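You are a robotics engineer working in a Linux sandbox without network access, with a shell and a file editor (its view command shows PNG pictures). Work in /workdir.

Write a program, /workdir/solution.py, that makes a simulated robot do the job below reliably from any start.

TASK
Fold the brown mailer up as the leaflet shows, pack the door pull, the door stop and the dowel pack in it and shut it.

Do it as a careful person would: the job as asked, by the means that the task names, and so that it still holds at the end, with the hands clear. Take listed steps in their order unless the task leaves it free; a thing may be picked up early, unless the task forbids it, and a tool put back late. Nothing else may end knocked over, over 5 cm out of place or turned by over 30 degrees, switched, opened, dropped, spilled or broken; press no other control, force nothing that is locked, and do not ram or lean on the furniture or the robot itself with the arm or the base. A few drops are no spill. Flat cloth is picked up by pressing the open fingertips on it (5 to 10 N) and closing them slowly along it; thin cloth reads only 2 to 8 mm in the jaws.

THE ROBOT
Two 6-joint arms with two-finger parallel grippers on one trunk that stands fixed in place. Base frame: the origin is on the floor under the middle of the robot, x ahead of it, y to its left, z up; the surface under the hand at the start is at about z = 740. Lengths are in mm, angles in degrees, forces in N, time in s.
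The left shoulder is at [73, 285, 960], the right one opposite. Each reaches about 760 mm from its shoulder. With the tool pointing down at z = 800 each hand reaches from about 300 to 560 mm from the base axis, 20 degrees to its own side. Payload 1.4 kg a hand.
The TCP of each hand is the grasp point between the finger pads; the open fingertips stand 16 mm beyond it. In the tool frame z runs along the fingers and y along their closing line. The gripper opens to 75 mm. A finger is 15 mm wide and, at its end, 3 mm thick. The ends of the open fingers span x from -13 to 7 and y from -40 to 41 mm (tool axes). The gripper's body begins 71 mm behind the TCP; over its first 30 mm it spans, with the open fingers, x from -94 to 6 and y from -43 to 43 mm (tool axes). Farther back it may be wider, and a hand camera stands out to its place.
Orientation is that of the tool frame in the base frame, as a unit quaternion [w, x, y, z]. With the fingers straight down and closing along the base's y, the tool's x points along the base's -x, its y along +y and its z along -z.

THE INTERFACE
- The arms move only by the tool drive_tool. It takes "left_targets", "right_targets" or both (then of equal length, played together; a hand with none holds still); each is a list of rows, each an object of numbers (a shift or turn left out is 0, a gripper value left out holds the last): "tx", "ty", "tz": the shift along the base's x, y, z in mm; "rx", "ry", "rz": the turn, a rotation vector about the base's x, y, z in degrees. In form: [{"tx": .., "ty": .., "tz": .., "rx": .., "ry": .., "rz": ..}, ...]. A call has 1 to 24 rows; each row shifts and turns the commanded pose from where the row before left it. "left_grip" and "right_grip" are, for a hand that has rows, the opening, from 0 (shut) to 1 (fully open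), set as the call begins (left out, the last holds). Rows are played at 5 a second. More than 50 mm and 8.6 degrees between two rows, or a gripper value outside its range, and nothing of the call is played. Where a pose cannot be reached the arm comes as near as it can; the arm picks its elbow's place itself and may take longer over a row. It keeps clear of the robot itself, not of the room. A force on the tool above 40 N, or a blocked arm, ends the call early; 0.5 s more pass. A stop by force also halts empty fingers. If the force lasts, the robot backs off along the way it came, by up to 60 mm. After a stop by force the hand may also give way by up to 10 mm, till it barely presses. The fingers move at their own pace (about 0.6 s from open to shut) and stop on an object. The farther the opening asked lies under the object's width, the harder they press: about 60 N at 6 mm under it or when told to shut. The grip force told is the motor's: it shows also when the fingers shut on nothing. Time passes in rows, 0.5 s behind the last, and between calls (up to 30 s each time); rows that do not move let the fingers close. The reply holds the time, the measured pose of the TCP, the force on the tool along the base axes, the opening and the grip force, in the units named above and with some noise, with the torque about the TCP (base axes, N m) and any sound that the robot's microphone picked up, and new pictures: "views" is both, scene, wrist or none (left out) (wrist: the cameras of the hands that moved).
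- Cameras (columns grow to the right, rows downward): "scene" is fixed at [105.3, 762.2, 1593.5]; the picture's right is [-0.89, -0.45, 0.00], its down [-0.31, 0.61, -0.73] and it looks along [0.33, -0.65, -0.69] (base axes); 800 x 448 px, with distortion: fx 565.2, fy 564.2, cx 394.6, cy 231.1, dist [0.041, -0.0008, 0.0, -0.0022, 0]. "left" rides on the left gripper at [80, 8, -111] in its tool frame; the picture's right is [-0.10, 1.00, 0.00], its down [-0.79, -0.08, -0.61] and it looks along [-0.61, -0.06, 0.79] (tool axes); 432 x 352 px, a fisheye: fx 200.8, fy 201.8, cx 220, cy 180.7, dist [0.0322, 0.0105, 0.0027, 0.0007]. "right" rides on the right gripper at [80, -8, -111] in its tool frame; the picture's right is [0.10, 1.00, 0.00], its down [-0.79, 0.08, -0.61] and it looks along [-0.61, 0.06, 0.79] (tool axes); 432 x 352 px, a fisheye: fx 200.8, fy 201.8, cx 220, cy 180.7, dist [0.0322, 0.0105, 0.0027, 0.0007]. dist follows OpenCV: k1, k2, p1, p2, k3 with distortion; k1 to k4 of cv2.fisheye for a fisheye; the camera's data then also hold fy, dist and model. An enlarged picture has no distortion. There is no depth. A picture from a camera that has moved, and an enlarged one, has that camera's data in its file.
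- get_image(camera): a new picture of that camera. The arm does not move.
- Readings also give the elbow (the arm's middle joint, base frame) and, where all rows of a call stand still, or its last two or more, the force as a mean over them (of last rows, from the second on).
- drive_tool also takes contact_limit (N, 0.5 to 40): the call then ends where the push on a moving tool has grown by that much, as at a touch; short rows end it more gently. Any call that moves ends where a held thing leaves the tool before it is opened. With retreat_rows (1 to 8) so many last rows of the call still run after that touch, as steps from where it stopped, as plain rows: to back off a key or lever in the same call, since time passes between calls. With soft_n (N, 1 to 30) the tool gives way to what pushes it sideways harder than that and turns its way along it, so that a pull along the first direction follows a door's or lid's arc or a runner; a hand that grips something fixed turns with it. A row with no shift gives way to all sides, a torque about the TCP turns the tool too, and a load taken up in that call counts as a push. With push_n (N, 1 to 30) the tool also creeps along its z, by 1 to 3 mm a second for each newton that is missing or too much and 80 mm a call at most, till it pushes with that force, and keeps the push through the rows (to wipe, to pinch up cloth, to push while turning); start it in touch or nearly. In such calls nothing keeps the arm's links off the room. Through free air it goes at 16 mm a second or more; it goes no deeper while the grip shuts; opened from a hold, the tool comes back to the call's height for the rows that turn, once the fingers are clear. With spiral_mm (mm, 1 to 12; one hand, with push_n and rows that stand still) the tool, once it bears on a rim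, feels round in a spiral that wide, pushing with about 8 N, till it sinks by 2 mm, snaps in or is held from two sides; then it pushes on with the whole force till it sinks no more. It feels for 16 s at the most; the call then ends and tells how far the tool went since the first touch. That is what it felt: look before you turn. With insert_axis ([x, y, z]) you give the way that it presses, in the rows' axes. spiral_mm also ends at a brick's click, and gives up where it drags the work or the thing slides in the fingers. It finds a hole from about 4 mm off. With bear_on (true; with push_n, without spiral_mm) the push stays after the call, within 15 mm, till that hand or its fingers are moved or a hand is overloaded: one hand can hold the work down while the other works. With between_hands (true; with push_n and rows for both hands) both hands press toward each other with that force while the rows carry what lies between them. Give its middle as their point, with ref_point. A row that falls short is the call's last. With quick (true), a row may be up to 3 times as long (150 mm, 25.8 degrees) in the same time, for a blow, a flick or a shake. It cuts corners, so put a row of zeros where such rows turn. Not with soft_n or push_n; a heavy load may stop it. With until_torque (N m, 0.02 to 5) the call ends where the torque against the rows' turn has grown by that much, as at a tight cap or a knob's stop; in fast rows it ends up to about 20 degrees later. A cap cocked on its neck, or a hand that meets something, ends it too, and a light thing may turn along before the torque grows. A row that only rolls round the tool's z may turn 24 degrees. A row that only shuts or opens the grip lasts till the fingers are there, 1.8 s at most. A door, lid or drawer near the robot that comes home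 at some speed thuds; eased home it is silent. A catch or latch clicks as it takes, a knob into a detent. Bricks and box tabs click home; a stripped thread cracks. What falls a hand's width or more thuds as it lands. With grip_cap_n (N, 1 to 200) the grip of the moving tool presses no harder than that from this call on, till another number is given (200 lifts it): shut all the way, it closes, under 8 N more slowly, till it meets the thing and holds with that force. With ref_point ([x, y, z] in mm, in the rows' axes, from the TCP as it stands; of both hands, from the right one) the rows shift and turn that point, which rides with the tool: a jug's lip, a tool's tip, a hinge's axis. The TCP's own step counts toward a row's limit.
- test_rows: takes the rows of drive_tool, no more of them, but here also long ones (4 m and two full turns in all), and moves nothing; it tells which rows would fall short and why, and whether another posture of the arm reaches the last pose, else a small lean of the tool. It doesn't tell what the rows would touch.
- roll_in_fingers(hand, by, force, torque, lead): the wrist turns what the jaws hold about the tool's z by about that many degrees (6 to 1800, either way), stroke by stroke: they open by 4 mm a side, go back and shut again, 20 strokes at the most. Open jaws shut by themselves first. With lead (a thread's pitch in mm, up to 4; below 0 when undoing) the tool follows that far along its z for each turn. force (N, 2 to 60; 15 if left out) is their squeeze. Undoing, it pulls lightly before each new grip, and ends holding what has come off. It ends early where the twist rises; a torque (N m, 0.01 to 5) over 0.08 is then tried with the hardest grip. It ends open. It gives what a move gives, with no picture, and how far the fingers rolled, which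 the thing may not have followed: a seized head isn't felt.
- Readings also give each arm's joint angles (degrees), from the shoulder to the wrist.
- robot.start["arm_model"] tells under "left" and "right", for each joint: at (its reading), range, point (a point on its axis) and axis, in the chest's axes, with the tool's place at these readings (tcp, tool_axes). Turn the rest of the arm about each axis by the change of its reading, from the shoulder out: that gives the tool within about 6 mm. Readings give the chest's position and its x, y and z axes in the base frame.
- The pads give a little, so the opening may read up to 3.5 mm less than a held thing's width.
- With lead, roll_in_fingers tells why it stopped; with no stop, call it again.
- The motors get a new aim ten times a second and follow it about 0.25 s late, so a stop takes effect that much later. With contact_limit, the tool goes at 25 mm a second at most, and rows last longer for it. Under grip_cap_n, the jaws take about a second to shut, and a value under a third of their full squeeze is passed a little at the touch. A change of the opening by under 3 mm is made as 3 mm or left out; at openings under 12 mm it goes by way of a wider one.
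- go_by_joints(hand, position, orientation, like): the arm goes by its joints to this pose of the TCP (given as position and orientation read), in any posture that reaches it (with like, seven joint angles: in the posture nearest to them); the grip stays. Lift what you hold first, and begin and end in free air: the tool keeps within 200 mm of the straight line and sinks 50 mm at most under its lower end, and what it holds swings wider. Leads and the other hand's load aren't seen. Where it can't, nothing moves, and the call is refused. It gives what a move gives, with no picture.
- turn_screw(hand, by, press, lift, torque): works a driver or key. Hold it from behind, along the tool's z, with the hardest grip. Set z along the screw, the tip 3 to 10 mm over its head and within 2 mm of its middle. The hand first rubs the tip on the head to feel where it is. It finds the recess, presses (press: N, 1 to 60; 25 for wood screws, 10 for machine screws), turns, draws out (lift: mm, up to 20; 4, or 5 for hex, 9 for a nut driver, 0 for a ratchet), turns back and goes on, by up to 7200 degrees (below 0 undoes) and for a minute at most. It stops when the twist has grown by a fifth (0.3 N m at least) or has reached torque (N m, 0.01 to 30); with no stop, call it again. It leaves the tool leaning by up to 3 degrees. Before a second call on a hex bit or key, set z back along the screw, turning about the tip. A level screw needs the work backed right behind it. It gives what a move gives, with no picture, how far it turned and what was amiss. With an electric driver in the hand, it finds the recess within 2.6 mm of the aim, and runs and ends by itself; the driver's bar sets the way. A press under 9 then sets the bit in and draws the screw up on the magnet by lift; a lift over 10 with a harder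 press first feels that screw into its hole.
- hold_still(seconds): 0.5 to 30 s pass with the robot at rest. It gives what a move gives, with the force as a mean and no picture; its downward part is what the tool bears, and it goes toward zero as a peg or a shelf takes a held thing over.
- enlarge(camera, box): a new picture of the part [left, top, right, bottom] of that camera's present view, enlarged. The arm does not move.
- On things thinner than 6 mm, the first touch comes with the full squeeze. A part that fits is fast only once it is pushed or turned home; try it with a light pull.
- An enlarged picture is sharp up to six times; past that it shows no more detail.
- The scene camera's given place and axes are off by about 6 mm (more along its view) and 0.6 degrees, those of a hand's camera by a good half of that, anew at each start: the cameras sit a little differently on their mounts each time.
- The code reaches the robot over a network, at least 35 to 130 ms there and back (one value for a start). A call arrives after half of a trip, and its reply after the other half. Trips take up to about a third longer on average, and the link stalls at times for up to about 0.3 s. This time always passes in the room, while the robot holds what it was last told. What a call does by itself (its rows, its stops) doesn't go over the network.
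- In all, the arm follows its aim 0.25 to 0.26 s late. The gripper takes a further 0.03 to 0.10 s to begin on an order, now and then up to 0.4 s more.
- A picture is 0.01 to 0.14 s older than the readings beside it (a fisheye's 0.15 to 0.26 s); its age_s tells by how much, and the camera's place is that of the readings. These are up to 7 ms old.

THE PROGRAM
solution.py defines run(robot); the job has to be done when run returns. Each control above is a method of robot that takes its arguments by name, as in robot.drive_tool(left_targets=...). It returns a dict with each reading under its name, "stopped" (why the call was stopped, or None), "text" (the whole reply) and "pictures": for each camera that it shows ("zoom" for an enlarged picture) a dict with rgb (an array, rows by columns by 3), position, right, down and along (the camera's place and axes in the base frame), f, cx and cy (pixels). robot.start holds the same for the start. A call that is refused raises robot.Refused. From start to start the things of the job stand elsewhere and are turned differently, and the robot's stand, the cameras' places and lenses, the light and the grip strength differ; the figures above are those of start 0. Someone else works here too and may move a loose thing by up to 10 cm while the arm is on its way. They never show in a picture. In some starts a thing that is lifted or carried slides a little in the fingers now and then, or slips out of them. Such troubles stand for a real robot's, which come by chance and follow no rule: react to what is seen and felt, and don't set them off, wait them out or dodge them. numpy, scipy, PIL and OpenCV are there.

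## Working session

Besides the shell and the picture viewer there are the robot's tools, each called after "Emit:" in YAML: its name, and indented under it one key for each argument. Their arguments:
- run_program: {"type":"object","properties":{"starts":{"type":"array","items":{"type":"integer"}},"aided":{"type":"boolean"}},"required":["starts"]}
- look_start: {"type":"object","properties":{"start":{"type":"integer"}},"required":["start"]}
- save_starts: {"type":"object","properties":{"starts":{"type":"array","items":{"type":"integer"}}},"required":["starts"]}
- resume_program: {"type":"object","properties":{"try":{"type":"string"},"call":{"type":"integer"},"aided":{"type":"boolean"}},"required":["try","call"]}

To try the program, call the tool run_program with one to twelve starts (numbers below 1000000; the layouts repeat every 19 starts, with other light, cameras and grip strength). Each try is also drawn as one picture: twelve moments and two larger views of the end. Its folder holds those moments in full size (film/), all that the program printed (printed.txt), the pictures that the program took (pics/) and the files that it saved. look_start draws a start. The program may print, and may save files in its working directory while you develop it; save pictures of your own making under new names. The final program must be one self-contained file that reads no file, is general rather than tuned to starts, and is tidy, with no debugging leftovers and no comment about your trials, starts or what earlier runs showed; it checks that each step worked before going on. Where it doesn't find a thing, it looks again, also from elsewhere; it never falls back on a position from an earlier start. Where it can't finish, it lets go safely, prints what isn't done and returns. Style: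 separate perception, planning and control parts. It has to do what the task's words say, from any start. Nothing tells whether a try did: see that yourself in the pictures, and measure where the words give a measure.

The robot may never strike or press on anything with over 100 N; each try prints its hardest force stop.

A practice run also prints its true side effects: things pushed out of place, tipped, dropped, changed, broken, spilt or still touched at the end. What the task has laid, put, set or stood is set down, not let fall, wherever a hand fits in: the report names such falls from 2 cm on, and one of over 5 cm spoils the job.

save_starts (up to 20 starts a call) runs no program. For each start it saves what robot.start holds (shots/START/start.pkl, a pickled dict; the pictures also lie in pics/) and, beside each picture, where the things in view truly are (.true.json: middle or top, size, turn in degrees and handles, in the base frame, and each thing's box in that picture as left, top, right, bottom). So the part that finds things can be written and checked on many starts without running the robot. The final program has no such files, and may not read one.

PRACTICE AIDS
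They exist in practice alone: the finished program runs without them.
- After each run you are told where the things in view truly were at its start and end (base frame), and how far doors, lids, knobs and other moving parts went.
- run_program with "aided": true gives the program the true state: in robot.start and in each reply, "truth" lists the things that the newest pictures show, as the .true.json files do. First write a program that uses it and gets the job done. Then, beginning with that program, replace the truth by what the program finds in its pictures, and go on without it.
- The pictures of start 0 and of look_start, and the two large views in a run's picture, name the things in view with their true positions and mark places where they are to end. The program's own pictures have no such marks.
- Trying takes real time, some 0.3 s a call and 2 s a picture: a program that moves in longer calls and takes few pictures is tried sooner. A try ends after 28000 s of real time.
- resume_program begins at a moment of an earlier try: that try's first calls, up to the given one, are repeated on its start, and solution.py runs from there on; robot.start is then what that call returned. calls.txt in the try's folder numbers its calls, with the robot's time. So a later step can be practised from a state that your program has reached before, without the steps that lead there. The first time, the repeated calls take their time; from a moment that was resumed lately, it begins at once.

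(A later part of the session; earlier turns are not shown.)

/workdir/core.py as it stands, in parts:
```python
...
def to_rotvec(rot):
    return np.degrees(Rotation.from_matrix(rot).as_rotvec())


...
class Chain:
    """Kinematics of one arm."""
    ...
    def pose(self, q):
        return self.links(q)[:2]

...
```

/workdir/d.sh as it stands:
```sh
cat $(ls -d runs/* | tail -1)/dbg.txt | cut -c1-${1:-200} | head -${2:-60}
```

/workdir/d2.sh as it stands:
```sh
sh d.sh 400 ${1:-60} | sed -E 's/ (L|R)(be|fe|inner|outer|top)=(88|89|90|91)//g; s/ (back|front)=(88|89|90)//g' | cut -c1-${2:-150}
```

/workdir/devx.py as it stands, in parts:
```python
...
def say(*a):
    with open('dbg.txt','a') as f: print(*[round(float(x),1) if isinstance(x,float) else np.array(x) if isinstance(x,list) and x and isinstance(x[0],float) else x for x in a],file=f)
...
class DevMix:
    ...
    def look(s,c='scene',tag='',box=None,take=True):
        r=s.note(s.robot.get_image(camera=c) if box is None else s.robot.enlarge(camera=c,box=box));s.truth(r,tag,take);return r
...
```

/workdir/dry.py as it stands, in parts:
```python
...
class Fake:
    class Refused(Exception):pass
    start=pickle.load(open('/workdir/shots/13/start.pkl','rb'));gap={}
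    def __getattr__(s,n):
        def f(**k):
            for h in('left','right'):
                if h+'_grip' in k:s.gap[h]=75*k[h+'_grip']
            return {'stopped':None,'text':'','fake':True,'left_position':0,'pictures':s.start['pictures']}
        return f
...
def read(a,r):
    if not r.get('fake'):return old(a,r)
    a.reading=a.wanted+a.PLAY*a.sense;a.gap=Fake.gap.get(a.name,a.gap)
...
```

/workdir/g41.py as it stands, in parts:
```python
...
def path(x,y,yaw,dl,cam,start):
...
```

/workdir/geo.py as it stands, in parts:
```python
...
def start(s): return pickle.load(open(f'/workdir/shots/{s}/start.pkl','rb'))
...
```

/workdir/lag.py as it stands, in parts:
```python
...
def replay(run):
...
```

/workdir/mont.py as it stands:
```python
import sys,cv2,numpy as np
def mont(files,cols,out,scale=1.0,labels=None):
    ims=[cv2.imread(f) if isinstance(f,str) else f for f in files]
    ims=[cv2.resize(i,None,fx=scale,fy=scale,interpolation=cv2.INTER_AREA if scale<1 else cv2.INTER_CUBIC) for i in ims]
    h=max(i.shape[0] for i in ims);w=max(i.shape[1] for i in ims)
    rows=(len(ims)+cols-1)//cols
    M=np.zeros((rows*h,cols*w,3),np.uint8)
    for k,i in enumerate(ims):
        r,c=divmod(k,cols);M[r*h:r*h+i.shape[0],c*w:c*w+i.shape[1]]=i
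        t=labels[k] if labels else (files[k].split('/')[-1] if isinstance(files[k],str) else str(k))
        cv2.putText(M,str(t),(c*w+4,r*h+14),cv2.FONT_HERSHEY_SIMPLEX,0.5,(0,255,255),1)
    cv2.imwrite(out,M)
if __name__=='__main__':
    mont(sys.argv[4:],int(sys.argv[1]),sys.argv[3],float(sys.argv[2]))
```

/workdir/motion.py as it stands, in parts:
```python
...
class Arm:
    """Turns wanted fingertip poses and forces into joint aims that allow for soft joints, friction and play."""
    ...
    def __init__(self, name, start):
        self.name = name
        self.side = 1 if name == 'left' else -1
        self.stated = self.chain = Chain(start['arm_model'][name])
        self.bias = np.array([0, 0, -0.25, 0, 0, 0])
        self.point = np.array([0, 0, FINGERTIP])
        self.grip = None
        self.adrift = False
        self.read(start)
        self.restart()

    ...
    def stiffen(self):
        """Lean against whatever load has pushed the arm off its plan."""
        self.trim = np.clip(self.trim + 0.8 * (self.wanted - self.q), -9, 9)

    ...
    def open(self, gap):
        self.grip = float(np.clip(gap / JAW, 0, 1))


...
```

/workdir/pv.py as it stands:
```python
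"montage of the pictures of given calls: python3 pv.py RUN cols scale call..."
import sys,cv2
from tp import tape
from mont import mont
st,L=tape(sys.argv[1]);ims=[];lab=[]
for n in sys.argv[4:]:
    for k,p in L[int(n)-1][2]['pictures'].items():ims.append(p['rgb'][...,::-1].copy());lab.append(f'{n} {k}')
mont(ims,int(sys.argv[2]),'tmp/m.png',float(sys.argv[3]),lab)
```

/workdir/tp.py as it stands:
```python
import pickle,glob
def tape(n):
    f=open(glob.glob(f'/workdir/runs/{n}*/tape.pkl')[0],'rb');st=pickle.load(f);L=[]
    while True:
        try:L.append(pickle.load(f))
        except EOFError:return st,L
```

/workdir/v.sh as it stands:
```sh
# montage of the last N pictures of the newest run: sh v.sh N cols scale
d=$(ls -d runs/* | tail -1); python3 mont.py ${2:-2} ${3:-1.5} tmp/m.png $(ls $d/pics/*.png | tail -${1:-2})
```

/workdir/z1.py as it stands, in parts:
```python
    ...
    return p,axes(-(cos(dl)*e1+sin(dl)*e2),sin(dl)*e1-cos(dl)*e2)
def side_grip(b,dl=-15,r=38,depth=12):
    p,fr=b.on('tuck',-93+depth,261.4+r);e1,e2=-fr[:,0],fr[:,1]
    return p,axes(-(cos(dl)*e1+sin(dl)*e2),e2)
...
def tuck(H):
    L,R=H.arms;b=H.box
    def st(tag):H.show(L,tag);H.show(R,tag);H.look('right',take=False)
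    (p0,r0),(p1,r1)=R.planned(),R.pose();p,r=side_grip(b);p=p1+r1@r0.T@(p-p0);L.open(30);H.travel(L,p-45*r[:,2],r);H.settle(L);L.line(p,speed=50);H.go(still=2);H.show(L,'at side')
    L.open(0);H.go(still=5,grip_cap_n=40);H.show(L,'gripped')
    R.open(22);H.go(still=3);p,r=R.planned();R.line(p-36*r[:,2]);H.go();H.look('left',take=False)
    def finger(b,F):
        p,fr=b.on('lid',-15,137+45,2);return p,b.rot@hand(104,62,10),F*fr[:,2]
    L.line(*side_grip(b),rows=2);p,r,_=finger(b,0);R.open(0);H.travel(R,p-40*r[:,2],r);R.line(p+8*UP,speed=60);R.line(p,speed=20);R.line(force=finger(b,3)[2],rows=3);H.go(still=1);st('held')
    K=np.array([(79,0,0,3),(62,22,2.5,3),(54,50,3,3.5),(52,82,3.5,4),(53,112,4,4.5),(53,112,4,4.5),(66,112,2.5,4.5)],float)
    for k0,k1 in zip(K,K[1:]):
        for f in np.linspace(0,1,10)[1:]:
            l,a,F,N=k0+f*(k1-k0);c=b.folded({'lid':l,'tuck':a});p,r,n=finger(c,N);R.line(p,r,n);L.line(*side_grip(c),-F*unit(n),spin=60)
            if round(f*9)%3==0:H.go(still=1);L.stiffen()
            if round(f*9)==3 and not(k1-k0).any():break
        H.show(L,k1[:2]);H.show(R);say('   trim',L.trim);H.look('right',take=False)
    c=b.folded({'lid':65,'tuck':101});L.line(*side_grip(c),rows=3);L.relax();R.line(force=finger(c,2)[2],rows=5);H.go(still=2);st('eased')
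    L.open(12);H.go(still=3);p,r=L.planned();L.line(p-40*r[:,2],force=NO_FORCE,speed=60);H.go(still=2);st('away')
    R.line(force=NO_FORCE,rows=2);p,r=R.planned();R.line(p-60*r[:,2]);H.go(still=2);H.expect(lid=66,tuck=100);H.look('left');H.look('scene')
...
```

View /workdir/tmp/m.png

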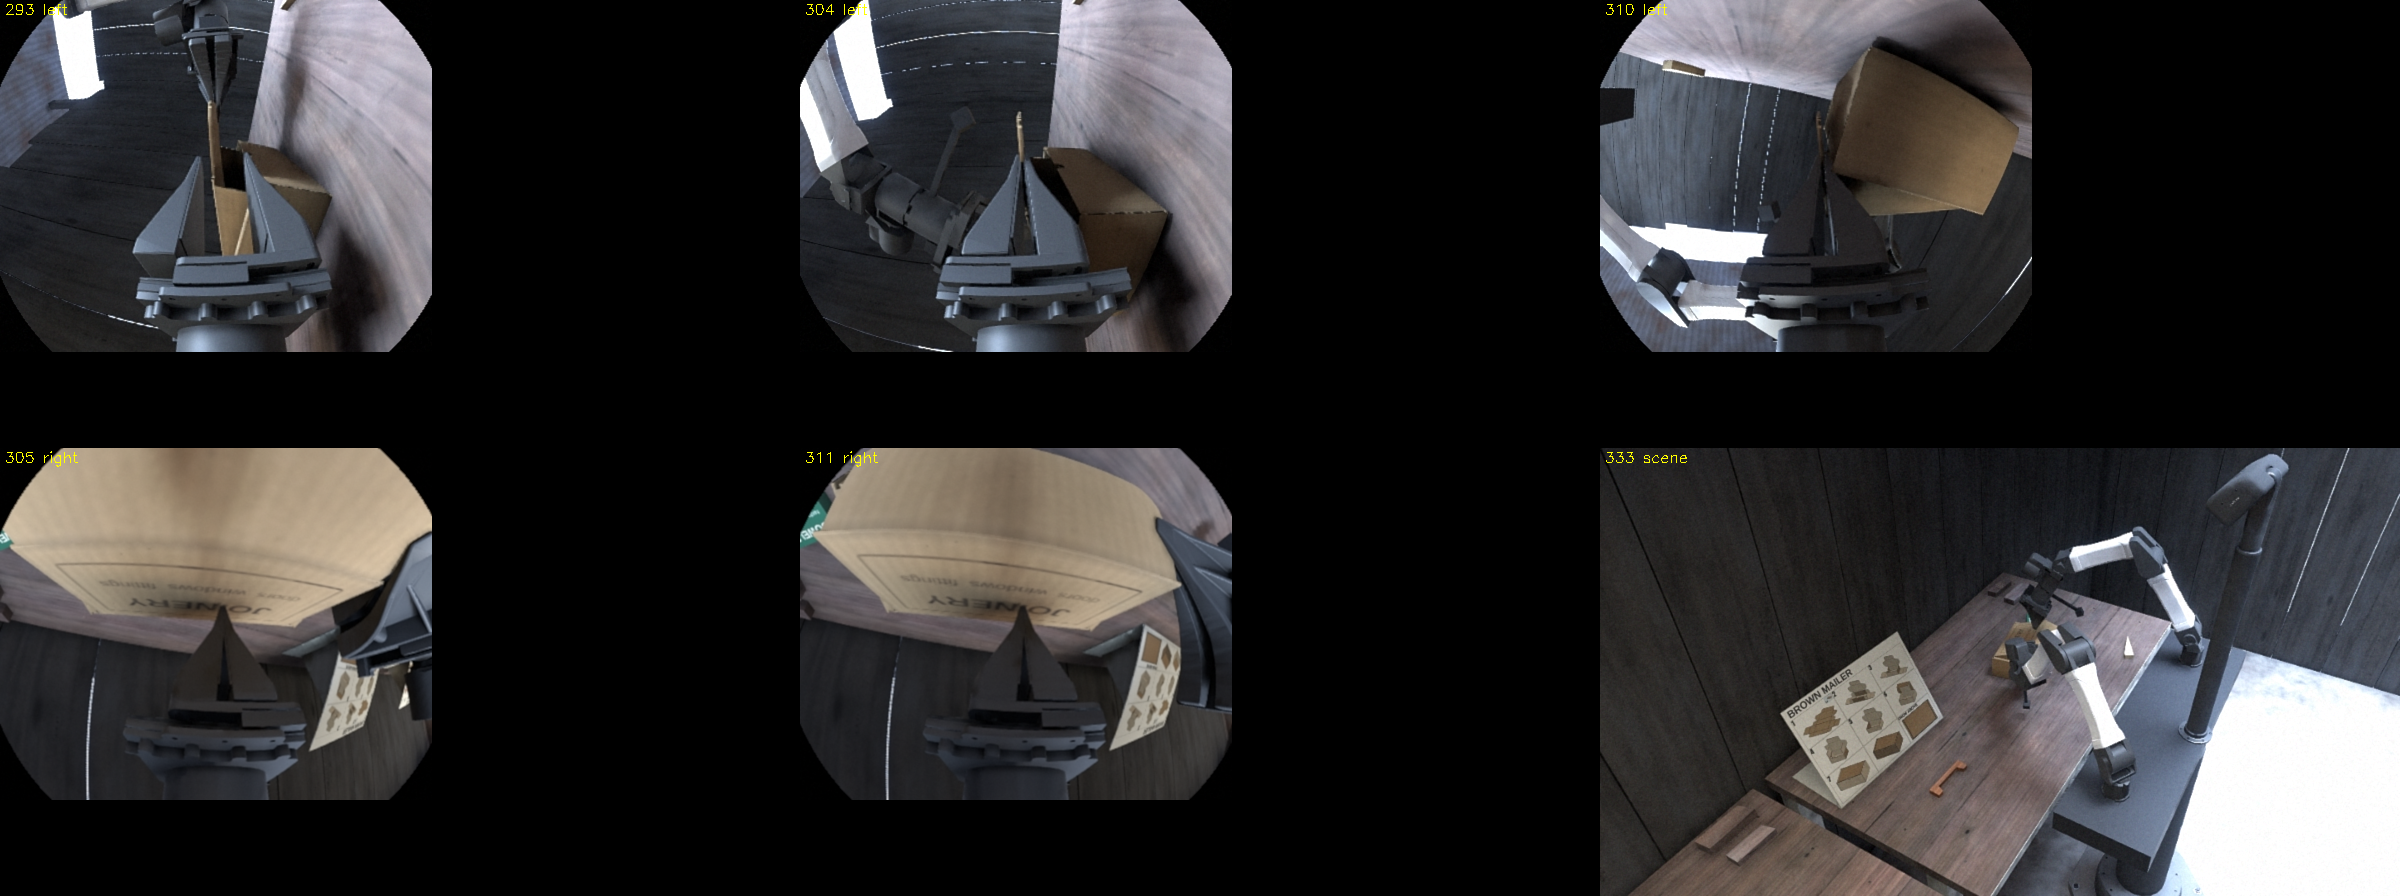

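Emit:
resume_program:
  try: "071_start13"
  call: 267
  aided: true

```text
start 13: the program crashed; ended at 721 s after 53 calls; force stops 0; side effects: fittings lid is still touched; fittings flap is still touched; fittings left dust is still touched; picture: runs/082_start13/film.png
truly, at the start (base frame, mm): brown mailer middle [391.0, -43.0, 741.0], turned -131.0 degrees; door pull middle [493.0, 400.0, 748.0], turned -93.0 degrees; brown mailer inside top [394.0, -46.0, 743.0], turned -131.0 degrees; door stop middle [296.0, -409.0, 748.0], turned -58.0 degrees; dowel pack middle [652.0, -384.0, 748.0], turned -60.0 degrees; brown mailer front wall middle [315.0, 23.0, 741.0], turned to 0.0 degrees (shut 90.0, open 0.0); brown mailer right front ear middle [228.0, -78.0, 741.0], turned to -0.0 degrees (shut 90.0, open 0.0); brown mailer right wall top middle [268.0, -182.0, 741.0], turned to 0.0 degrees (shut 90.0, open 0.0); brown mailer right outer wall middle [295.0, -152.0, 741.0], turned to 0.0 degrees (shut 90.0, open 0.0); brown mailer right inner wall middle [242.0, -211.0, 741.0], turned to 0.0 degrees (shut 90.0, open 0.0); brown mailer left front ear middle [405.0, 123.0, 741.0], turned to -0.0 degrees (shut 90.0, open 0.0); brown mailer right back ear middle [377.0, -209.0, 741.0], turned to 0.0 degrees (shut 90.0, open 0.0); brown mailer left outer wall middle [486.0, 66.0, 741.0], turned to 0.0 degrees (shut 90.0, open 0.0); brown mailer back wall middle [466.0, -109.0, 741.0], turned to -0.0 degrees (shut 90.0, open 0.0); brown mailer right lid wing middle [458.0, -268.0, 741.0], turned to 0.0 degrees (shut 90.0, open 0.0); brown mailer left wall top middle [513.0, 96.0, 741.0], turned to 0.0 degrees (shut 90.0, open 0.0)
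truly, at the end (base frame, mm): door pull middle [493.0, 400.0, 748.0], turned -93.0 degrees; door stop middle [296.0, -409.0, 748.0], turned -58.0 degrees; dowel pack middle [652.0, -384.0, 748.0], turned -60.0 degrees; brown mailer lid middle [591.0, -178.0, 847.0], turned to 58.5 degrees (shut 90.0, open 0.0); brown mailer left lid wing middle [548.0, -89.0, 824.0], turned to 88.6 degrees (shut 90.0, open 0.0); brown mailer left wall top middle [551.0, -80.0, 816.0], turned to 90.4 degrees (shut 90.0, open 0.0); brown mailer tuck flap middle [529.0, -197.0, 846.0], turned to 101.2 degrees (shut 90.0, open 0.0); brown mailer left outer wall middle [550.0, -77.0, 779.0], turned to 89.6 degrees (shut 90.0, open 0.0); brown mailer front wall middle [523.0, -200.0, 778.0], turned to 90.2 degrees (shut 90.0, open 0.0); brown mailer right lid wing middle [607.0, -275.0, 824.0], turned to 88.6 degrees (shut 90.0, open 0.0); brown mailer right wall top middle [615.0, -281.0, 815.0], turned to 90.6 degrees (shut 90.0, open 0.0); brown mailer right inner wall middle [614.0, -277.0, 779.0], turned to 88.8 degrees (shut 90.0, open 0.0); brown mailer right outer wall middle [616.0, -284.0, 779.0], turned to 89.6 degrees (shut 90.0, open 0.0); brown mailer right front ear middle [582.0, -291.0, 777.0], turned to 89.6 degrees (shut 90.0, open 0.0); offcut middle [790.0, -521.0, 752.0], turned -92.0 degrees
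truly, parts that move: brown mailer front wall turns from 90 (shut) to 0 (open) degrees: 0 at the start, 0 to 90.2 on the way, 90.2 at the end; brown mailer right front ear turns from 90 (shut) to 0 (open) degrees: -0 at the start, -0 to 89.6 on the way, 89.6 at the end; brown mailer right wall top turns from 90 (shut) to 0 (open) degrees: 0 at the start, 0 to 90.7 on the way, 90.6 at the end; brown mailer right outer wall turns from 90 (shut) to 0 (open) degrees: 0 at the start, 0 to 89.6 on the way, 89.6 at the end; brown mailer right inner wall turns from 90 (shut) to 0 (open) degrees: 0 at the start, 0 to 88.8 on the way, 88.8 at the end; brown mailer left front ear turns from 90 (shut) to 0 (open) degrees: -0 at the start, -0 to 89.6 on the way, 89.6 at the end; brown mailer right back ear turns from 90 (shut) to 0 (open) degrees: 0 at the start, 0 to 0 on the way, 0 at the end; brown mailer left outer wall turns from 90 (shut) to 0 (open) degrees: 0 at the start, 0 to 89.6 on the way, 89.6 at the end
Traceback (most recent call last):
  File "solution.py", line 1281, in run
    def run(robot): _run(Tape(robot))
                    ~~~~^^^^^^^^^^^^^
  File "solution.py", line 1256, in run
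    H=part5(robot);H.look('right');wings(H);tuck(H);shut(H)
                                            ~~~~^^^
  File "solution.py", line 1241, in tuck
    if round(f*9)%3==0:H.go(still=1);L.stiffen()
                       ~~~~^^^^^^^^^
  File "solution.py", line 448, in go
    raise Setback('a move was cut short')
<run_path>.Setback: a move was cut short
```

```bash
cd /workdir && sh d2.sh 70 170 | tail -n +14; python3 - <<'E'
from tp import tape
st,L=tape('082');print(L[-1][2]['text'][:600])
E
sh v.sh 3 3 1
```

```text
[290]  TRUTH 587 -173 z746 yaw -68.5 tilt 4 back=91 Lwing=89 lid=72 Rwing=89 tuck=4
[296] at side l tip [-84.6 -93.4 116.5] err [ 0.8 -0.1  1.6] [ 0.5 -0.5  0.1] F [-1.7 -1.3  2.4] gap 30.4
[297] gripped l tip [-84.1 -93.2 115.7] err [1.2 0.1 0.7] [ 1.1 -0.6  0.2] F [-3.  -1.   1.3] gap 2.1
[300]  TRUTH 586 -176 z746 yaw -68.5 tilt 4 Lwing=89 lid=73 Rwing=89 tuck=2
[302] held l tip [-78.  -91.3 109.6] err [3.  2.9 2.2] [ 0.7 -0.5  0.7] F [-1.3 -1.6  2.2] gap 2.1
[302] held r tip [-16.2  18.2  88.5] err [-1.2 -3.1  2.9] [-0.4 -0.2 -0.3] F [-0.2 -1.3  5.9] gap 0.0
[303]  TRUTH 587 -179 z741 yaw -67.5 tilt 0 back=91 Lwing=89 lid=76 Rwing=89 tuck=2
[306] [62. 22.] l tip [-82.6 -83.4 136.3] err [-1.6 -1.5 -2.4] [-1.6  1.  -0.2] F [ 2.4  0.9 -4.5] gap 2.2
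[306]  r tip [-18.   26.5  99.3] err [-3.   0.1  1.4] [-0.  -0.2 -0.3] F [-0.2 -2.7  2.7] gap 0.0
   trim [-0.  -1.1 -0.4 -0.9 -0.4 -1.2]
[307]  TRUTH 583 -173 z746 yaw -69.5 tilt 2 back=91 Lwing=89 lid=67 Rwing=89 tuck=13
[310] [54. 50.] l tip [-80.8 -72.3 146.6] err [ 0.2 -0.5  6.5] [ 0.9 -0.7 -0.5] F [ 1.8 -0.7 -4. ] gap 2.3
[310]  r tip [-17.6  31.8 103.4] err [-2.6  1.8  0.4] [ 0.1 -0.3 -0.2] F [ 0.2 -3.   2.1] gap 0.0
   trim [ 0.  -1.2 -0.2 -1.5  1.1 -2. ]
[311]  TRUTH 578 -181 z743 yaw -69.5 tilt 1 back=91 Lwing=88 lid=51 Rwing=88 tuck=51
[314] [52. 82.] l tip [-80.  -61.  128.1] err [ 1.  -1.2  1.9] [ 0.2 -0.4 -0.4] F [ 2.1  0.1 -4.4] gap 2.3
[314]  r tip [-17.6  30.8 101.7] err [-2.6 -0.2 -2.5] [-0.6 -0.2 -0.2] F [-0.4 -2.7  3. ] gap 0.0
   trim [-0.1 -1.1  0.2 -0.6  1.4 -1.9]
[315]  TRUTH 578 -185 z742 yaw -68.5 tilt 0 back=91 Lwing=88 lid=51 Rwing=88 tuck=81
[318] [ 53. 112.] l tip [-84.6 -46.6 104.4] err [-3.6 -2.8 -9.5] [-1.2  1.4  0.2] F [ 2.7  0.9 -5.1] gap 2.3
[318]  r tip [-18.3  31.4  98.7] err [-3.3  0.9 -4.9] [-0.5 -0.2 -0.2] F [1.1 6.4 3.3] gap 0.0
   trim [-0.2 -1.3  0.2 -1.8  1.9 -2.6]
[319]  TRUTH 582 -183 z742 yaw -72.5 tilt 1 back=91 Lwing=89 lid=58 Rwing=89 tuck=101
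   STOP stopped in row 4 (left hand): the arm was blocked; the commanded pose is now the measured one ['stops so far: 1', 'stopped in row 4 (left hand): the arm was block
t: 721.3
left_position: [504.9, -105.7, 849.6]
left_orientation: [0.431, 0.396, 0.692, -0.424]
left_wrist_force: [0.5, -0.1, -0.4]
left_mean force: [0.77, -2.36, -4.95]
left_wrist_torque: [-0.07, 0.1, -0.01]
left_finger_gap: 2.4
left_gripper_force: 35.2
left_joint angles: [32.0, 51.7, 0.0, 91.9, -32.8, 49.6, 0.9]
left_elbow: [253.1, 180.0, 1124.2]
right_position: [602.1, -150.3, 856.7]
right_orientation: [0.227, -0.238, 0.941, 0.077]
right_wrist_force: [0.8, 0.0, 1.2]
right_mean force: [6.38, 1.7, 4.29]
right_wrist_torque: [0.03, 0.03, 0.01]
right_finger_gap: 0.0
right_gripper_force: 12.4
righ
```

View /workdir/tmp/m.png

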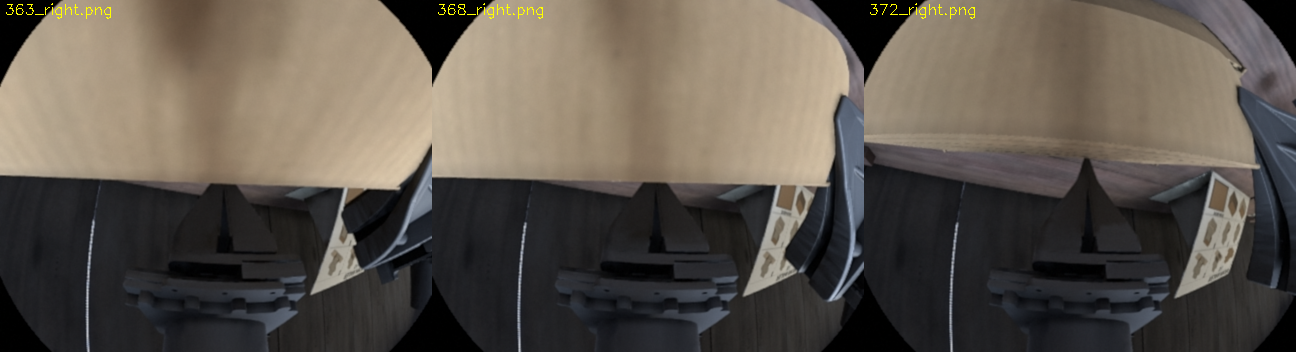

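```bash
cd /workdir && cat > blk.py <<'E'
import sys;sys.path.insert(0,'/workdir')
from lag import *
from core import *
np.set_printoptions(precision=1,suppress=True,linewidth=200)
import pickle
ch={s:Chain(pickle.load(open('/workdir/shots/13/start.pkl','rb'))['arm_model'][n]) for s,n in((1,'left'),(-1,'right'))}
for run in sys.argv[1:]:
    LOG=replay(run);out=[]
    for l in LOG:
        (p0,r0),(p1,r1)=ch[l['arm']].pose(l['aim']),ch[l['arm']].pose(l['q']);out.append((np.linalg.norm(p0-p1),np.linalg.norm(to_rotvec(r0@r1.T)),l['n'],l['arm'],l['still'],l['aim']-l['q']))
    for o in sorted(out,key=lambda o:-o[0])[:7]:print(run,round(o[0]),round(o[1],1),*o[2:])
    for o in sorted(out,key=lambda o:-o[1])[:3]:print(run,'rot',round(o[0]),round(o[1],1),*o[2:])
E
python3 blk.py 082 081; python3 - <<'E'
import sys;sys.path.insert(0,'/workdir')
from tp import tape
import numpy as np
np.set_printoptions(precision=1,suppress=True,linewidth=200)
st,L=tape('082')
for n in(317,318,320):
    k,r=L[n-1][1:];print(n,[np.array(list(x.values())) for x in k['left_targets']],r['left_position'])
print([l for l in L[-1][2]['text'].split('\n') if 'stop' in l])
E
```

```text
082 136 25.0 196 -1 4 [ -0.1   9.2   6.1   6.9 -11.9   2.3]
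082 112 20.2 194 -1 4 [-0.1  7.5  5.   5.5 -9.6  1.8]
082 93 16.8 53 -1 1 [ -1.    5.3   1.2 -16.2  10.2  -5.1]
082 86 16.1 71 1 0 [ 0.   4.8  1.7  8.7 -6.9  1.9]
082 86 14.8 192 -1 4 [-0.2  5.9  3.8  3.7 -6.4  1.1]
082 85 18.4 63 -1 1 [  0.9   5.4   0.8  -5.9 -18.1   4.5]
082 83 14.4 264 1 3 [ 0.2  5.8  3.6  3.8 -5.9  0.8]
082 rot 136 25.0 196 -1 4 [ -0.1   9.2   6.1   6.9 -11.9   2.3]
082 rot 112 20.2 194 -1 4 [-0.1  7.5  5.   5.5 -9.6  1.8]
082 rot 85 18.4 63 -1 1 [  0.9   5.4   0.8  -5.9 -18.1   4.5]
081 136 25.0 196 -1 4 [ -0.1   9.2   6.1   6.9 -11.9   2.3]
081 112 20.2 194 -1 4 [-0.1  7.5  5.   5.5 -9.6  1.8]
081 93 16.8 53 -1 1 [ -1.    5.3   1.2 -16.2  10.2  -5.1]
081 86 16.1 71 1 0 [ 0.   4.8  1.7  8.7 -6.9  1.9]
081 86 14.8 192 -1 4 [-0.2  5.9  3.8  3.7 -6.4  1.1]
081 85 18.4 63 -1 1 [  0.9   5.4   0.8  -5.9 -18.1   4.5]
081 83 14.4 264 1 3 [ 0.2  5.8  3.6  3.8 -5.9  0.8]
081 rot 136 25.0 196 -1 4 [ -0.1   9.2   6.1   6.9 -11.9   2.3]
081 rot 112 20.2 194 -1 4 [-0.1  7.5  5.   5.5 -9.6  1.8]
081 rot 85 18.4 63 -1 1 [  0.9   5.4   0.8  -5.9 -18.1   4.5]
317 [array([ 2.5,  1.2, -2.1,  1.5, -3.3,  0.5]), array([ 2.1,  0.8,  0.1,  1.4, -3.3,  0.3]), array([ 2.2,  0.9,  0.3,  1.4, -3.3,  0.4]), array([0., 0., 0., 0., 0., 0.])] [503.4, -111.3, 862.4]
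318 [array([ 3.7,  2.5,  0.5,  1.5, -3.9,  0.8]), array([ 2.2,  1. ,  0.7,  1.4, -3.3,  0.4]), array([ 4. , -0.1,  6.3,  0.6, -4.6,  0.4]), array([0., 0., 0., 0., 0., 0.])] [506.8, -105.4, 850.9]
320 [array([ 2.2, -1.3,  8.1, -0.7, -1.3, -0.2]), array([0., 0., 0., 0., 0., 0.]), array([0., 0., 0., 0., 0., 0.]), array([0., 0., 0., 0., 0., 0.])] [504.9, -105.7, 849.6]
['stops so far: 1', 'stopped in row 4 (left hand): the arm was blocked; the commanded pose is now the measured one']
```

```bash
cd /workdir && grep -l blocked runs/*/dbg.txt runs/*/calls.txt runs/*/printed.txt 2>/dev/null; grep -h blocked runs/*/calls.txt | cut -c1-200 | head; cat > blk.py <<'E'
import sys;sys.path.insert(0,'/workdir')
from lag import *
from core import *
from tp import tape
np.set_printoptions(precision=1,suppress=True,linewidth=200)
import pickle
ch={s:Chain(pickle.load(open('/workdir/shots/13/start.pkl','rb'))['arm_model'][n]) for s,n in((1,'left'),(-1,'right'))}
for run in sys.argv[1:]:
    LOG=replay(run);out=[];T=tape(run)[1]
    for l in LOG:
        (p0,r0),(p1,r1)=ch[l['arm']].pose(l['aim']),ch[l['arm']].pose(l['q']);F=np.array(T[l['n']-1][2][('left' if l['arm']>0 else 'right')+'_wrist_force'])
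        if np.linalg.norm(p0-p1)>28 and (l['n']>267 or (run=='082' and np.linalg.norm(F)<9)):print(run,l['n'],l['arm'],'still',l['still'],'off',round(np.linalg.norm(p0-p1)),round(np.linalg.norm(to_rotvec(r0@r1.T)),1),'F',F,l['aim']-l['q'])
E
python3 blk.py 082 081
```

```text
runs/082_start13/dbg.txt
082 122 1 still 1 off 33 6.2 F [-0.4  0.3  7.3] [ 0.5  2.2  1.2  2.9 -0.4 -0.7]
082 134 1 still 23 off 33 5.9 F [-1.1  0.6  7.7] [0.1 1.6 1.7 2.5 1.  0.1]
082 135 1 still 1 off 35 6.2 F [1.6 0.5 8.5] [ 0.4  1.6  1.7  2.9 -0.  -0.5]
082 142 1 still 3 off 33 5.9 F [ 0.6 -0.4  8.4] [0.  1.6 1.7 2.5 0.8 0.1]
082 157 1 still 2 off 33 6.3 F [0.8 0.4 7.6] [0.3 1.8 1.3 3.2 0.6 0. ]
082 188 -1 still 4 off 32 4.7 F [-1.   0.4  8.5] [-0.   2.4  1.6  0.4 -1.5 -0.1]
082 213 -1 still 1 off 32 6.0 F [ 0.9 -0.5  8. ] [ 0.1  2.   1.5  2.5 -0.2 -0.3]
082 225 -1 still 23 off 30 5.2 F [-0.9  0.3  7.6] [0.  1.7 1.7 1.6 1.4 0.2]
082 226 -1 still 1 off 31 5.2 F [-0.8 -1.5  6.2] [ 0.3  1.7  1.8  1.9  0.2 -0.5]
082 233 -1 still 3 off 30 5.2 F [-0.1 -0.4  8.4] [-0.   1.7  1.7  1.6  1.4  0.1]
082 239 -1 still 0 off 30 5.3 F [-0.6 -1.5  8.2] [ 0.1  1.7  1.6  1.9  1.2 -0. ]
082 302 -1 still 1 off 38 5.0 F [-1.3 -0.3  5.9] [0.1 3.  1.2 0.7 0.7 0.1]
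082 305 1 still 1 off 31 4.5 F [ 2.2 -2.6 -5.6] [-0.6 -3.2  0.4 -1.1 -0.7 -0.7]
082 305 -1 still 1 off 29 5.0 F [-4.7 -0.7  3.4] [-0.1  2.4 -0.   2.6  0.8  0. ]
082 306 1 still 1 off 38 6.9 F [ 1.7 -1.9 -4.5] [-0.9 -3.2 -0.4 -2.   0.1 -1.3]
082 306 -1 still 1 off 33 6.2 F [-2.6 -0.7  2.7] [-0.1  2.5 -0.1  3.7  0.8 -0. ]
082 308 1 still 1 off 45 8.8 F [ 1.3 -2.1 -5.2] [-0.9 -3.9 -0.5 -2.1  0.7 -2.5]
082 308 -1 still 1 off 34 6.4 F [-3.5 -0.9  2.9] [-0.1  2.3  0.2  3.9  0.7 -0. ]
082 309 1 still 1 off 48 9.5 F [ 1.6 -2.5 -5.5] [-1.  -3.9 -0.3 -2.9  1.4 -2.4]
082 309 -1 still 1 off 37 7.2 F [-3.4 -0.9  2.7] [-0.2  2.4  0.2  4.5  0.7  0.1]
082 310 1 still 1 off 46 9.4 F [-0.1 -1.9 -4. ] [-1.1 -3.4 -0.3 -2.9  3.4 -2. ]
082 310 -1 still 1 off 39 7.5 F [-2.8 -1.2  2.1] [-0.2  2.1  0.7  4.7  0.8  0.1]
082 312 1 still 1 off 43 8.8 F [ 1.  -2.8 -4.3] [-0.5 -3.3 -0.6 -2.   2.8 -2.6]
082 312 -1 still 1 off 38 7.6 F [-2.5 -0.4  2.3] [-0.1  2.3  0.3  4.9  0.8 -0. ]
082 313 1 still 1 off 44 9.0 F [ 0.6 -1.9 -3.6] [-0.5 -3.4  0.  -3.   3.4 -2.1]
082 313 -1 still 1 off 39 7.9 F [-2.2  0.2  2.3] [-0.2  2.4  0.2  5.2  0.8  0.1]
082 314 1 still 1 off 46 9.4 F [ 0.8 -1.9 -4.4] [-0.7 -3.5 -0.  -2.9  3.7 -2.4]
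082 314 -1 still 1 off 40 7.9 F [-2.7 -0.6  3. ] [-0.1  1.9  1.2  4.8  0.9  0.1]
082 316 1 still 1 off 48 10.0 F [ 0.1 -1.7 -2.4] [-0.7 -3.4 -0.  -3.5  4.  -2.6]
082 316 -1 still 1 off 42 8.4 F [1.  0.5 2.7] [-0.1  1.9  1.3  5.1  0.9  0.2]
082 317 1 still 1 off 54 11.5 F [ 0.  -3.8 -3.4] [-0.8 -3.6  0.3 -4.3  4.6 -3.3]
082 317 -1 still 1 off 50 8.9 F [2.5 1.  4.4] [-0.1  1.9  2.9  4.   0.9  0.1]
082 318 1 still 1 off 73 14.7 F [ 1.8 -2.2 -5.1] [-0.9 -4.  -0.4 -6.9  4.4 -3.6]
082 318 -1 still 1 off 33 6.8 F [6.4 1.2 3.3] [-0.2 -0.6  2.8  4.5  0.9  0. ]
081 300 -1 still 1 off 51 7.5 F [ 1.1 -0.8  7.8] [-0.   3.4  2.   2.   1.   0.3]
081 303 1 still 3 off 51 8.2 F [-2.1 -0.1 -4.2] [-1.2 -3.7 -1.7 -1.4  0.7 -1.3]
081 303 -1 still 3 off 48 9.2 F [-2.6 -0.6  4.8] [-0.1  2.8  1.1  5.1  1.3  0.3]
081 306 1 still 3 off 50 9.5 F [ 1.  -1.8 -4.4] [-0.5 -4.  -0.4 -2.6  3.4 -2.1]
081 306 -1 still 3 off 48 9.4 F [-2.6 -0.2  4.3] [-0.1  2.9  1.   5.4  1.3  0.3]
081 309 1 still 3 off 72 14.0 F [ 3.  -2.2 -6.2] [-0.5 -4.2 -0.7 -5.9  3.3 -3.8]
081 309 -1 still 3 off 37 7.3 F [4.6 1.3 5.6] [-0.1  0.7  2.4  4.1  0.9  0.1]
081 312 1 still 3 off 38 12.5 F [0.  2.6 0.6] [ 0.5 -0.6 -0.4 -6.3  5.1 -5.8]
081 312 -1 still 3 off 42 6.1 F [ 1.6 -0.6 10.7] [-0.3  2.2  2.9  0.9  0.5 -0. ]
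081 315 1 still 1 off 37 6.7 F [-4.1  2.4 -0.7] [-0.9 -0.2 -2.4 -3.6  0.5 -0.6]
081 325 -1 still 2 off 37 4.7 F [-0.8 -1.5 10. ] [0.1 2.8 1.8 0.1 0.5 0.2]
081 327 -1 still 2 off 69 10.6 F [-1.2 -0.6 16. ] [0.1 4.8 2.8 2.9 1.1 0.2]
```

```bash
cd /workdir
python3 - <<'E'
s=open('/workdir/z1.py').read()
s=s.replace("dl=-15,r=38,depth=12","dl=-13,r=41,depth=8")
s=s.replace("K=np.array([(79,0,0,3),(62,22,2.5,3),(54,50,3,3.5),(52,82,3.5,4),(53,112,4,4.5),(53,112,4,4.5),(66,112,2.5,4.5)],float)","K=np.array([(79,0,0,3),(62,22,2.5,3),(55,50,3,3.5),(52,82,3,3.5),(50.5,100,3,3.5),(49.5,108,3,3.5),(48.5,116,3,3.5),(57,114,1.5,3),(65,112,1,3)],float)")
s=s.replace("137+45,2","137+36,2")
s=s.replace("            if round(f*9)==3 and not(k1-k0).any():break\n","")
s=s.replace("        for f in np.linspace(0,1,10)[1:]:\n            l,a,F,N","        n_=9 if np.abs(k1-k0).max()>12 else 6\n        for f in np.linspace(0,1,n_+1)[1:]:\n            l,a,F,N").replace("round(f*9)%3","round(f*n_)%3")
s=s.replace("say('   trim',L.trim);H.look('right',take=False)","say('   trim',L.trim,L.aim-L.reading);H.look('left' if k1[1]>105 else 'right',take=False)")
open('/workdir/z1.py','w').write(s)
E
sh b.sh y1.py y2.py y3.py y4.py y5.py y6.py z1.py 071_start13:267 && python3 dry.py
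```

```text
(no output)
```

Emit:
resume_program:
  try: "071_start13"
  call: 267
  aided: true

```text
start 13: the program ran to its end; ended at 759 s after 80 calls; force stops 0; side effects: none; picture: runs/083_start13/film.png
truly, at the start (base frame, mm): brown mailer middle [391.0, -43.0, 741.0], turned -131.0 degrees; door pull middle [493.0, 400.0, 748.0], turned -93.0 degrees; brown mailer inside top [394.0, -46.0, 743.0], turned -131.0 degrees; door stop middle [296.0, -409.0, 748.0], turned -58.0 degrees; dowel pack middle [652.0, -384.0, 748.0], turned -60.0 degrees; brown mailer front wall middle [315.0, 23.0, 741.0], turned to 0.0 degrees (shut 90.0, open 0.0); brown mailer right front ear middle [228.0, -78.0, 741.0], turned to -0.0 degrees (shut 90.0, open 0.0); brown mailer right wall top middle [268.0, -182.0, 741.0], turned to 0.0 degrees (shut 90.0, open 0.0); brown mailer right outer wall middle [295.0, -152.0, 741.0], turned to 0.0 degrees (shut 90.0, open 0.0); brown mailer right inner wall middle [242.0, -211.0, 741.0], turned to 0.0 degrees (shut 90.0, open 0.0); brown mailer left front ear middle [405.0, 123.0, 741.0], turned to -0.0 degrees (shut 90.0, open 0.0); brown mailer right back ear middle [377.0, -209.0, 741.0], turned to 0.0 degrees (shut 90.0, open 0.0); brown mailer left outer wall middle [486.0, 66.0, 741.0], turned to 0.0 degrees (shut 90.0, open 0.0); brown mailer back wall middle [466.0, -109.0, 741.0], turned to -0.0 degrees (shut 90.0, open 0.0); brown mailer right lid wing middle [458.0, -268.0, 741.0], turned to 0.0 degrees (shut 90.0, open 0.0); brown mailer left wall top middle [513.0, 96.0, 741.0], turned to 0.0 degrees (shut 90.0, open 0.0)
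truly, at the end (base frame, mm): brown mailer middle [580.0, -183.0, 741.0], turned -75.0 degrees; door pull middle [493.0, 400.0, 748.0], turned -93.0 degrees; door stop middle [296.0, -409.0, 748.0], turned -58.0 degrees; dowel pack middle [652.0, -384.0, 748.0], turned -60.0 degrees; brown mailer left wall top middle [552.0, -82.0, 814.0], turned to 90.4 degrees (shut 90.0, open 0.0); brown mailer left outer wall middle [551.0, -78.0, 778.0], turned to 89.6 degrees (shut 90.0, open 0.0); brown mailer left inner wall middle [553.0, -85.0, 778.0], turned to 89.1 degrees (shut 90.0, open 0.0); brown mailer lid middle [580.0, -183.0, 812.0], turned to 91.1 degrees (shut 90.0, open 0.0); brown mailer front wall middle [517.0, -200.0, 778.0], turned to 89.2 degrees (shut 90.0, open 0.0); brown mailer tuck flap middle [520.0, -199.0, 777.0], turned to 88.6 degrees (shut 90.0, open 0.0); brown mailer right wall top middle [608.0, -284.0, 814.0], turned to 90.6 degrees (shut 90.0, open 0.0); brown mailer right inner wall middle [607.0, -281.0, 778.0], turned to 88.9 degrees (shut 90.0, open 0.0); brown mailer right outer wall middle [608.0, -288.0, 778.0], turned to 89.6 degrees (shut 90.0, open 0.0); offcut middle [790.0, -521.0, 752.0], turned -92.0 degrees
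truly, parts that move: brown mailer front wall turns from 90 (shut) to 0 (open) degrees: 0 at the start, 0 to 90 on the way, 89.2 at the end; brown mailer right front ear turns from 90 (shut) to 0 (open) degrees: -0 at the start, -0 to 89.6 on the way, 89.6 at the end; brown mailer right wall top turns from 90 (shut) to 0 (open) degrees: 0 at the start, 0 to 90.7 on the way, 90.6 at the end; brown mailer right outer wall turns from 90 (shut) to 0 (open) degrees: 0 at the start, 0 to 89.6 on the way, 89.6 at the end; brown mailer right inner wall turns from 90 (shut) to 0 (open) degrees: 0 at the start, 0 to 88.9 on the way, 88.9 at the end; brown mailer left front ear turns from 90 (shut) to 0 (open) degrees: -0 at the start, -0 to 89.6 on the way, 89.6 at the end; brown mailer right back ear turns from 90 (shut) to 0 (open) degrees: 0 at the start, 0 to 0 on the way, 0 at the end; brown mailer left outer wall turns from 90 (shut) to 0 (open) degrees: 0 at the start, 0 to 89.6 on the way, 89.6 at the end
```

```bash
cd /workdir && sh d2.sh 90 150 | tail -n +15; python3 - <<'E'
from tp import tape
st,L=tape('083')
print([i for i,(n,k,r) in enumerate(L,1) if i>315 and r.get('pictures')])
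E
```

```text
[295] at side l tip [-89.6 -95.7 116.4] err [-0.1  0.7  1.5] [ 0.4 -0.3  0.3] F [-2.5 -2.5  2.6] gap 30.4
[296] gripped l tip [-88.7 -95.2 115.9] err [0.8 1.2 1. ] [ 1.  -0.4  0.4] F [-2.4 -1.7  2.3] gap 2.1
[299]  TRUTH 586 -176 z747 yaw -68.5 tilt 5 Lwing=89 lid=73 Rwing=89
[301] held l tip [-82.2 -93.1 110.8] err [2.9 4.  2.8] [ 0.8 -0.8  1.1] F [-2.9 -2.5  2.8] gap 2.1
[301] held r tip [-16.2  29.   86.3] err [-1.2 -1.   2.5] [-0.1 -0.2 -0.2] F [ 0.3 -1.8  4.7] gap 0.0
[302]  TRUTH 586 -180 z741 yaw -67.5 tilt 0 back=91 Lwing=89 lid=76 Rwing=89 tuck=2
[305] [62. 22.] l tip [-87.6 -86.4 136.3] err [-2.6 -1.4 -2.8] [-1.6  0.9 -0.5] F [ 2.   0.2 -5.9] gap 2.2
[305]  r tip [-18.6  34.3  93.8] err [-3.6  0.1  0.2] [ 0.1  0.1 -0.2] F [ 0.3 -3.8  3. ] gap 0.0
   trim [ 0.1 -1.3 -0.5 -0.5 -0.4 -1.8] [-0.8 -3.4 -0.5 -1.6  0.2 -2. ]
[306]  TRUTH 580 -177 z744 yaw -69.5 tilt 1 back=91 Lwing=89 lid=66 Rwing=89 tuck=14
[309] [55. 50.] l tip [-84.9 -76.2 142.6] err [ 0.1 -0.3  5.7] [ 0.9 -1.  -0.6] F [ 1.9 -0.1 -4.5] gap 2.3
[309]  r tip [-17.3  37.5  97.7] err [-2.3  0.7  0.5] [-0.  -0.2 -0.3] F [-1.  -3.   2.4] gap 0.0
   trim [ 0.1 -1.3 -0.2 -0.6  1.2 -2.1] [-1.  -3.5 -0.3 -1.9  3.6 -2.1]
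[310]  TRUTH 577 -181 z743 yaw -69.5 tilt 1 back=91 Lwing=88 lid=53 Rwing=88 tuck=50
[313] [52. 82.] l tip [-84.5 -62.8 125. ] err [ 0.5 -0.8  0.9] [ 0.  -0.2 -0.4] F [ 3.1  0.7 -4.1] gap 2.2
[313]  r tip [-17.7  36.4  97.3] err [-2.7 -1.6 -1.2] [-0.5 -0.1 -0.3] F [-0.3 -4.3  2.1] gap 0.0
   trim [-0.  -1.1  0.4 -0.5  1.4 -1.8] [-0.5 -3.4  0.3 -2.4  3.7 -2.3]
[314]  TRUTH 578 -186 z742 yaw -69.5 tilt 0 back=91 Lwing=88 lid=52 Rwing=88 tuck=79
[317] [ 50.5 100. ] l tip [-85.  -51.4 120.1] err [-0.  -0.7  0.8] [-0.1 -0.   0.1] F [ 2.6 -0.3 -4.1] gap 2.1
[317]  r tip [-17.   37.6  98. ] err [-2.  -1.1 -1.2] [-0.4 -0.1 -0.3] F [-0.5 -1.   3.7] gap 0.0
   trim [-0.2 -0.9  0.2 -0.3  1.5 -1.4] [-0.7 -3.1 -0.1 -2.4  3.7 -2.2]
[318]  TRUTH 578 -185 z742 yaw -69.5 tilt 1 back=91 Lwing=88 lid=52 Rwing=88 tuck=97
[320] [ 49.5 108. ] l tip [-85.  -43.4 120. ] err [0.  1.5 1.3] [ 0.1 -0.1  0. ] F [ 2.3 -0.7 -2.9] gap 2.1
[320]  r tip [-17.1  39.7  98.7] err [-2.1  0.6 -1. ] [ 0.1 -0.2 -0.3] F [ 0.5 -0.2  3. ] gap 0.0
   trim [-0.1 -1.   0.4 -0.3  1.8 -1.2] [-0.5 -3.2  0.3 -2.7  4.2 -2. ]
[321]  TRUTH 578 -186 z744 yaw -70.5 tilt 2 back=91 Lwing=88 lid=52 Rwing=88 tuck=106
[323] [ 48.5 116. ] l tip [-85.7 -40.3 115.5] err [-0.7 -1.6 -3.2] [-1.2  0.5  0.2] F [ 2.3 -0.1 -3.1] gap 2.2
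[323]  r tip [-17.2  38.4  98.5] err [-2.2 -1.1 -1.6] [-0.3 -0.1 -0.3] F [-0.6 -0.6  2.9] gap 0.0
   trim [-0.2 -1.1  0.3 -0.8  1.8 -1.9] [-0.6 -3.4  0.1 -3.3  4.2 -3. ]
[324]  TRUTH 581 -185 z741 yaw -71.5 tilt 0 back=91 Lwing=88 lid=52 Rwing=88 tuck=108
[326] [ 57. 114.] l tip [-87.1 -45.5 102.4] err [-2.1 -0.  -0.8] [-0.6  0.7  0.5] F [-0.8 -1.6 -0.6] gap 2.2
[326]  r tip [-16.6  37.5  94.5] err [-1.6  1.5 -1.7] [-0.1 -0.1 -0.3] F [0.7 6.4 2.6] gap 0.0
   trim [-0.1 -0.5 -0.2 -2.3  0.9 -1.9] [-0.1  0.3 -0.1 -4.9  2.2 -2.7]
[327]  TRUTH 580 -185 z742 yaw -72.5 tilt 0 back=91 Lwing=89 lid=58 Rwing=89 tuck=109
[329] [ 65. 112.] l tip [-85.6 -49.3  87. ] err [-0.5  0.5 -0.5] [ 0.3  0.1 -0.1] F [-0.9 -0.5  0.4] gap 2.2
[329]  r tip [-17.3  34.2  90.5] err [-2.3  0.9 -1.4] [ 0.  -0.2 -0.3] F [1.3 6.3 3.4] gap 0.0
   trim [ 0.  -0.4 -0.1 -3.2  0.9 -1.3] [ 0.2  0.5  0.2 -5.1  2.1 -1.8]
[330]  TRUTH 580 -186 z741 yaw -72.5 tilt 0 back=91 Lwing=89 lid=66 Rwing=89 tuck=109
[331] eased l tip [-84.2 -54.3  91.7] err [0.8 3.3 2.9] [ 1.6 -0.8 -0.1] F [-2.7 -2.3  1.4] gap 2.2
[331] eased r tip [-17.3  36.7  92.1] err [-2.3  3.3  0.2] [ 0.6 -0.2 -0.3] F [0.2 3.8 1.7] gap 0.0
[332]  TRUTH 579 -187 z744 yaw -72.5 tilt 2 back=91 Lwing=89 lid=66 Rwing=89 tuck=103
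[334] away l tip [-125.2  -55.4   91.1] err [-1.2 -0.1 -6.4] [-0.5  0.5  0.3] F [ 2.3  0.8 -1.1] gap 12.2
[334] away r tip [-16.7  35.1  90.5] err [-1.7  1.8 -1.4] [ 0.4 -0.3 -0.3] F [1.1 5.8 1.7] gap 0.0
[335]  TRUTH 578 -186 z741 yaw -75.5 tilt 0 back=91 Lwing=89 lid=66 Rwing=89 tuck=103
[337]  TRUTH 578 -186 z741 yaw -75.5 tilt 0 back=91 Lwing=89 lid=66 Rwing=89 tuck=103
[338]  TRUTH 578 -186 z741 yaw -75.5 tilt 0 Lwing=89 lid=66 tuck=103
[339]  r tip [  0.3 -36.   71.9] err [ 0.3  0.9 -1.2] [ 0.2 -0.3  0.1] F [-1.2  1.3  3.4] gap 0.0
[340]  TRUTH 578 -186 z741 yaw -75.5 tilt 0 lid=91 tuck=89
[341]  r tip [  0.2 -37.   70.2] err [ 0.2 -0.1 -2.9] [-0.  -0.3  0.2] F [-1.2  0.3 10.9] gap 0.0
[342]  TRUTH 578 -186 z741 yaw -75.5 tilt 0 lid=91 tuck=89
[344]  TRUTH 578 -186 z741 yaw -75.5 tilt 0 lid=91 tuck=89
[346]  TRUTH 578 -186 z741 yaw -75.5 tilt 0 lid=91 tuck=89
[347]  TRUTH 578 -186 z741 yaw -75.5 tilt 0 lid=91 tuck=89
[318, 321, 324, 327, 330, 332, 335, 337, 338, 340, 342, 344, 346, 347]
```

```bash
cd /workdir
python3 pv.py 083 3 1 324 332 337 340 344 346
```

```text
(no output)
```

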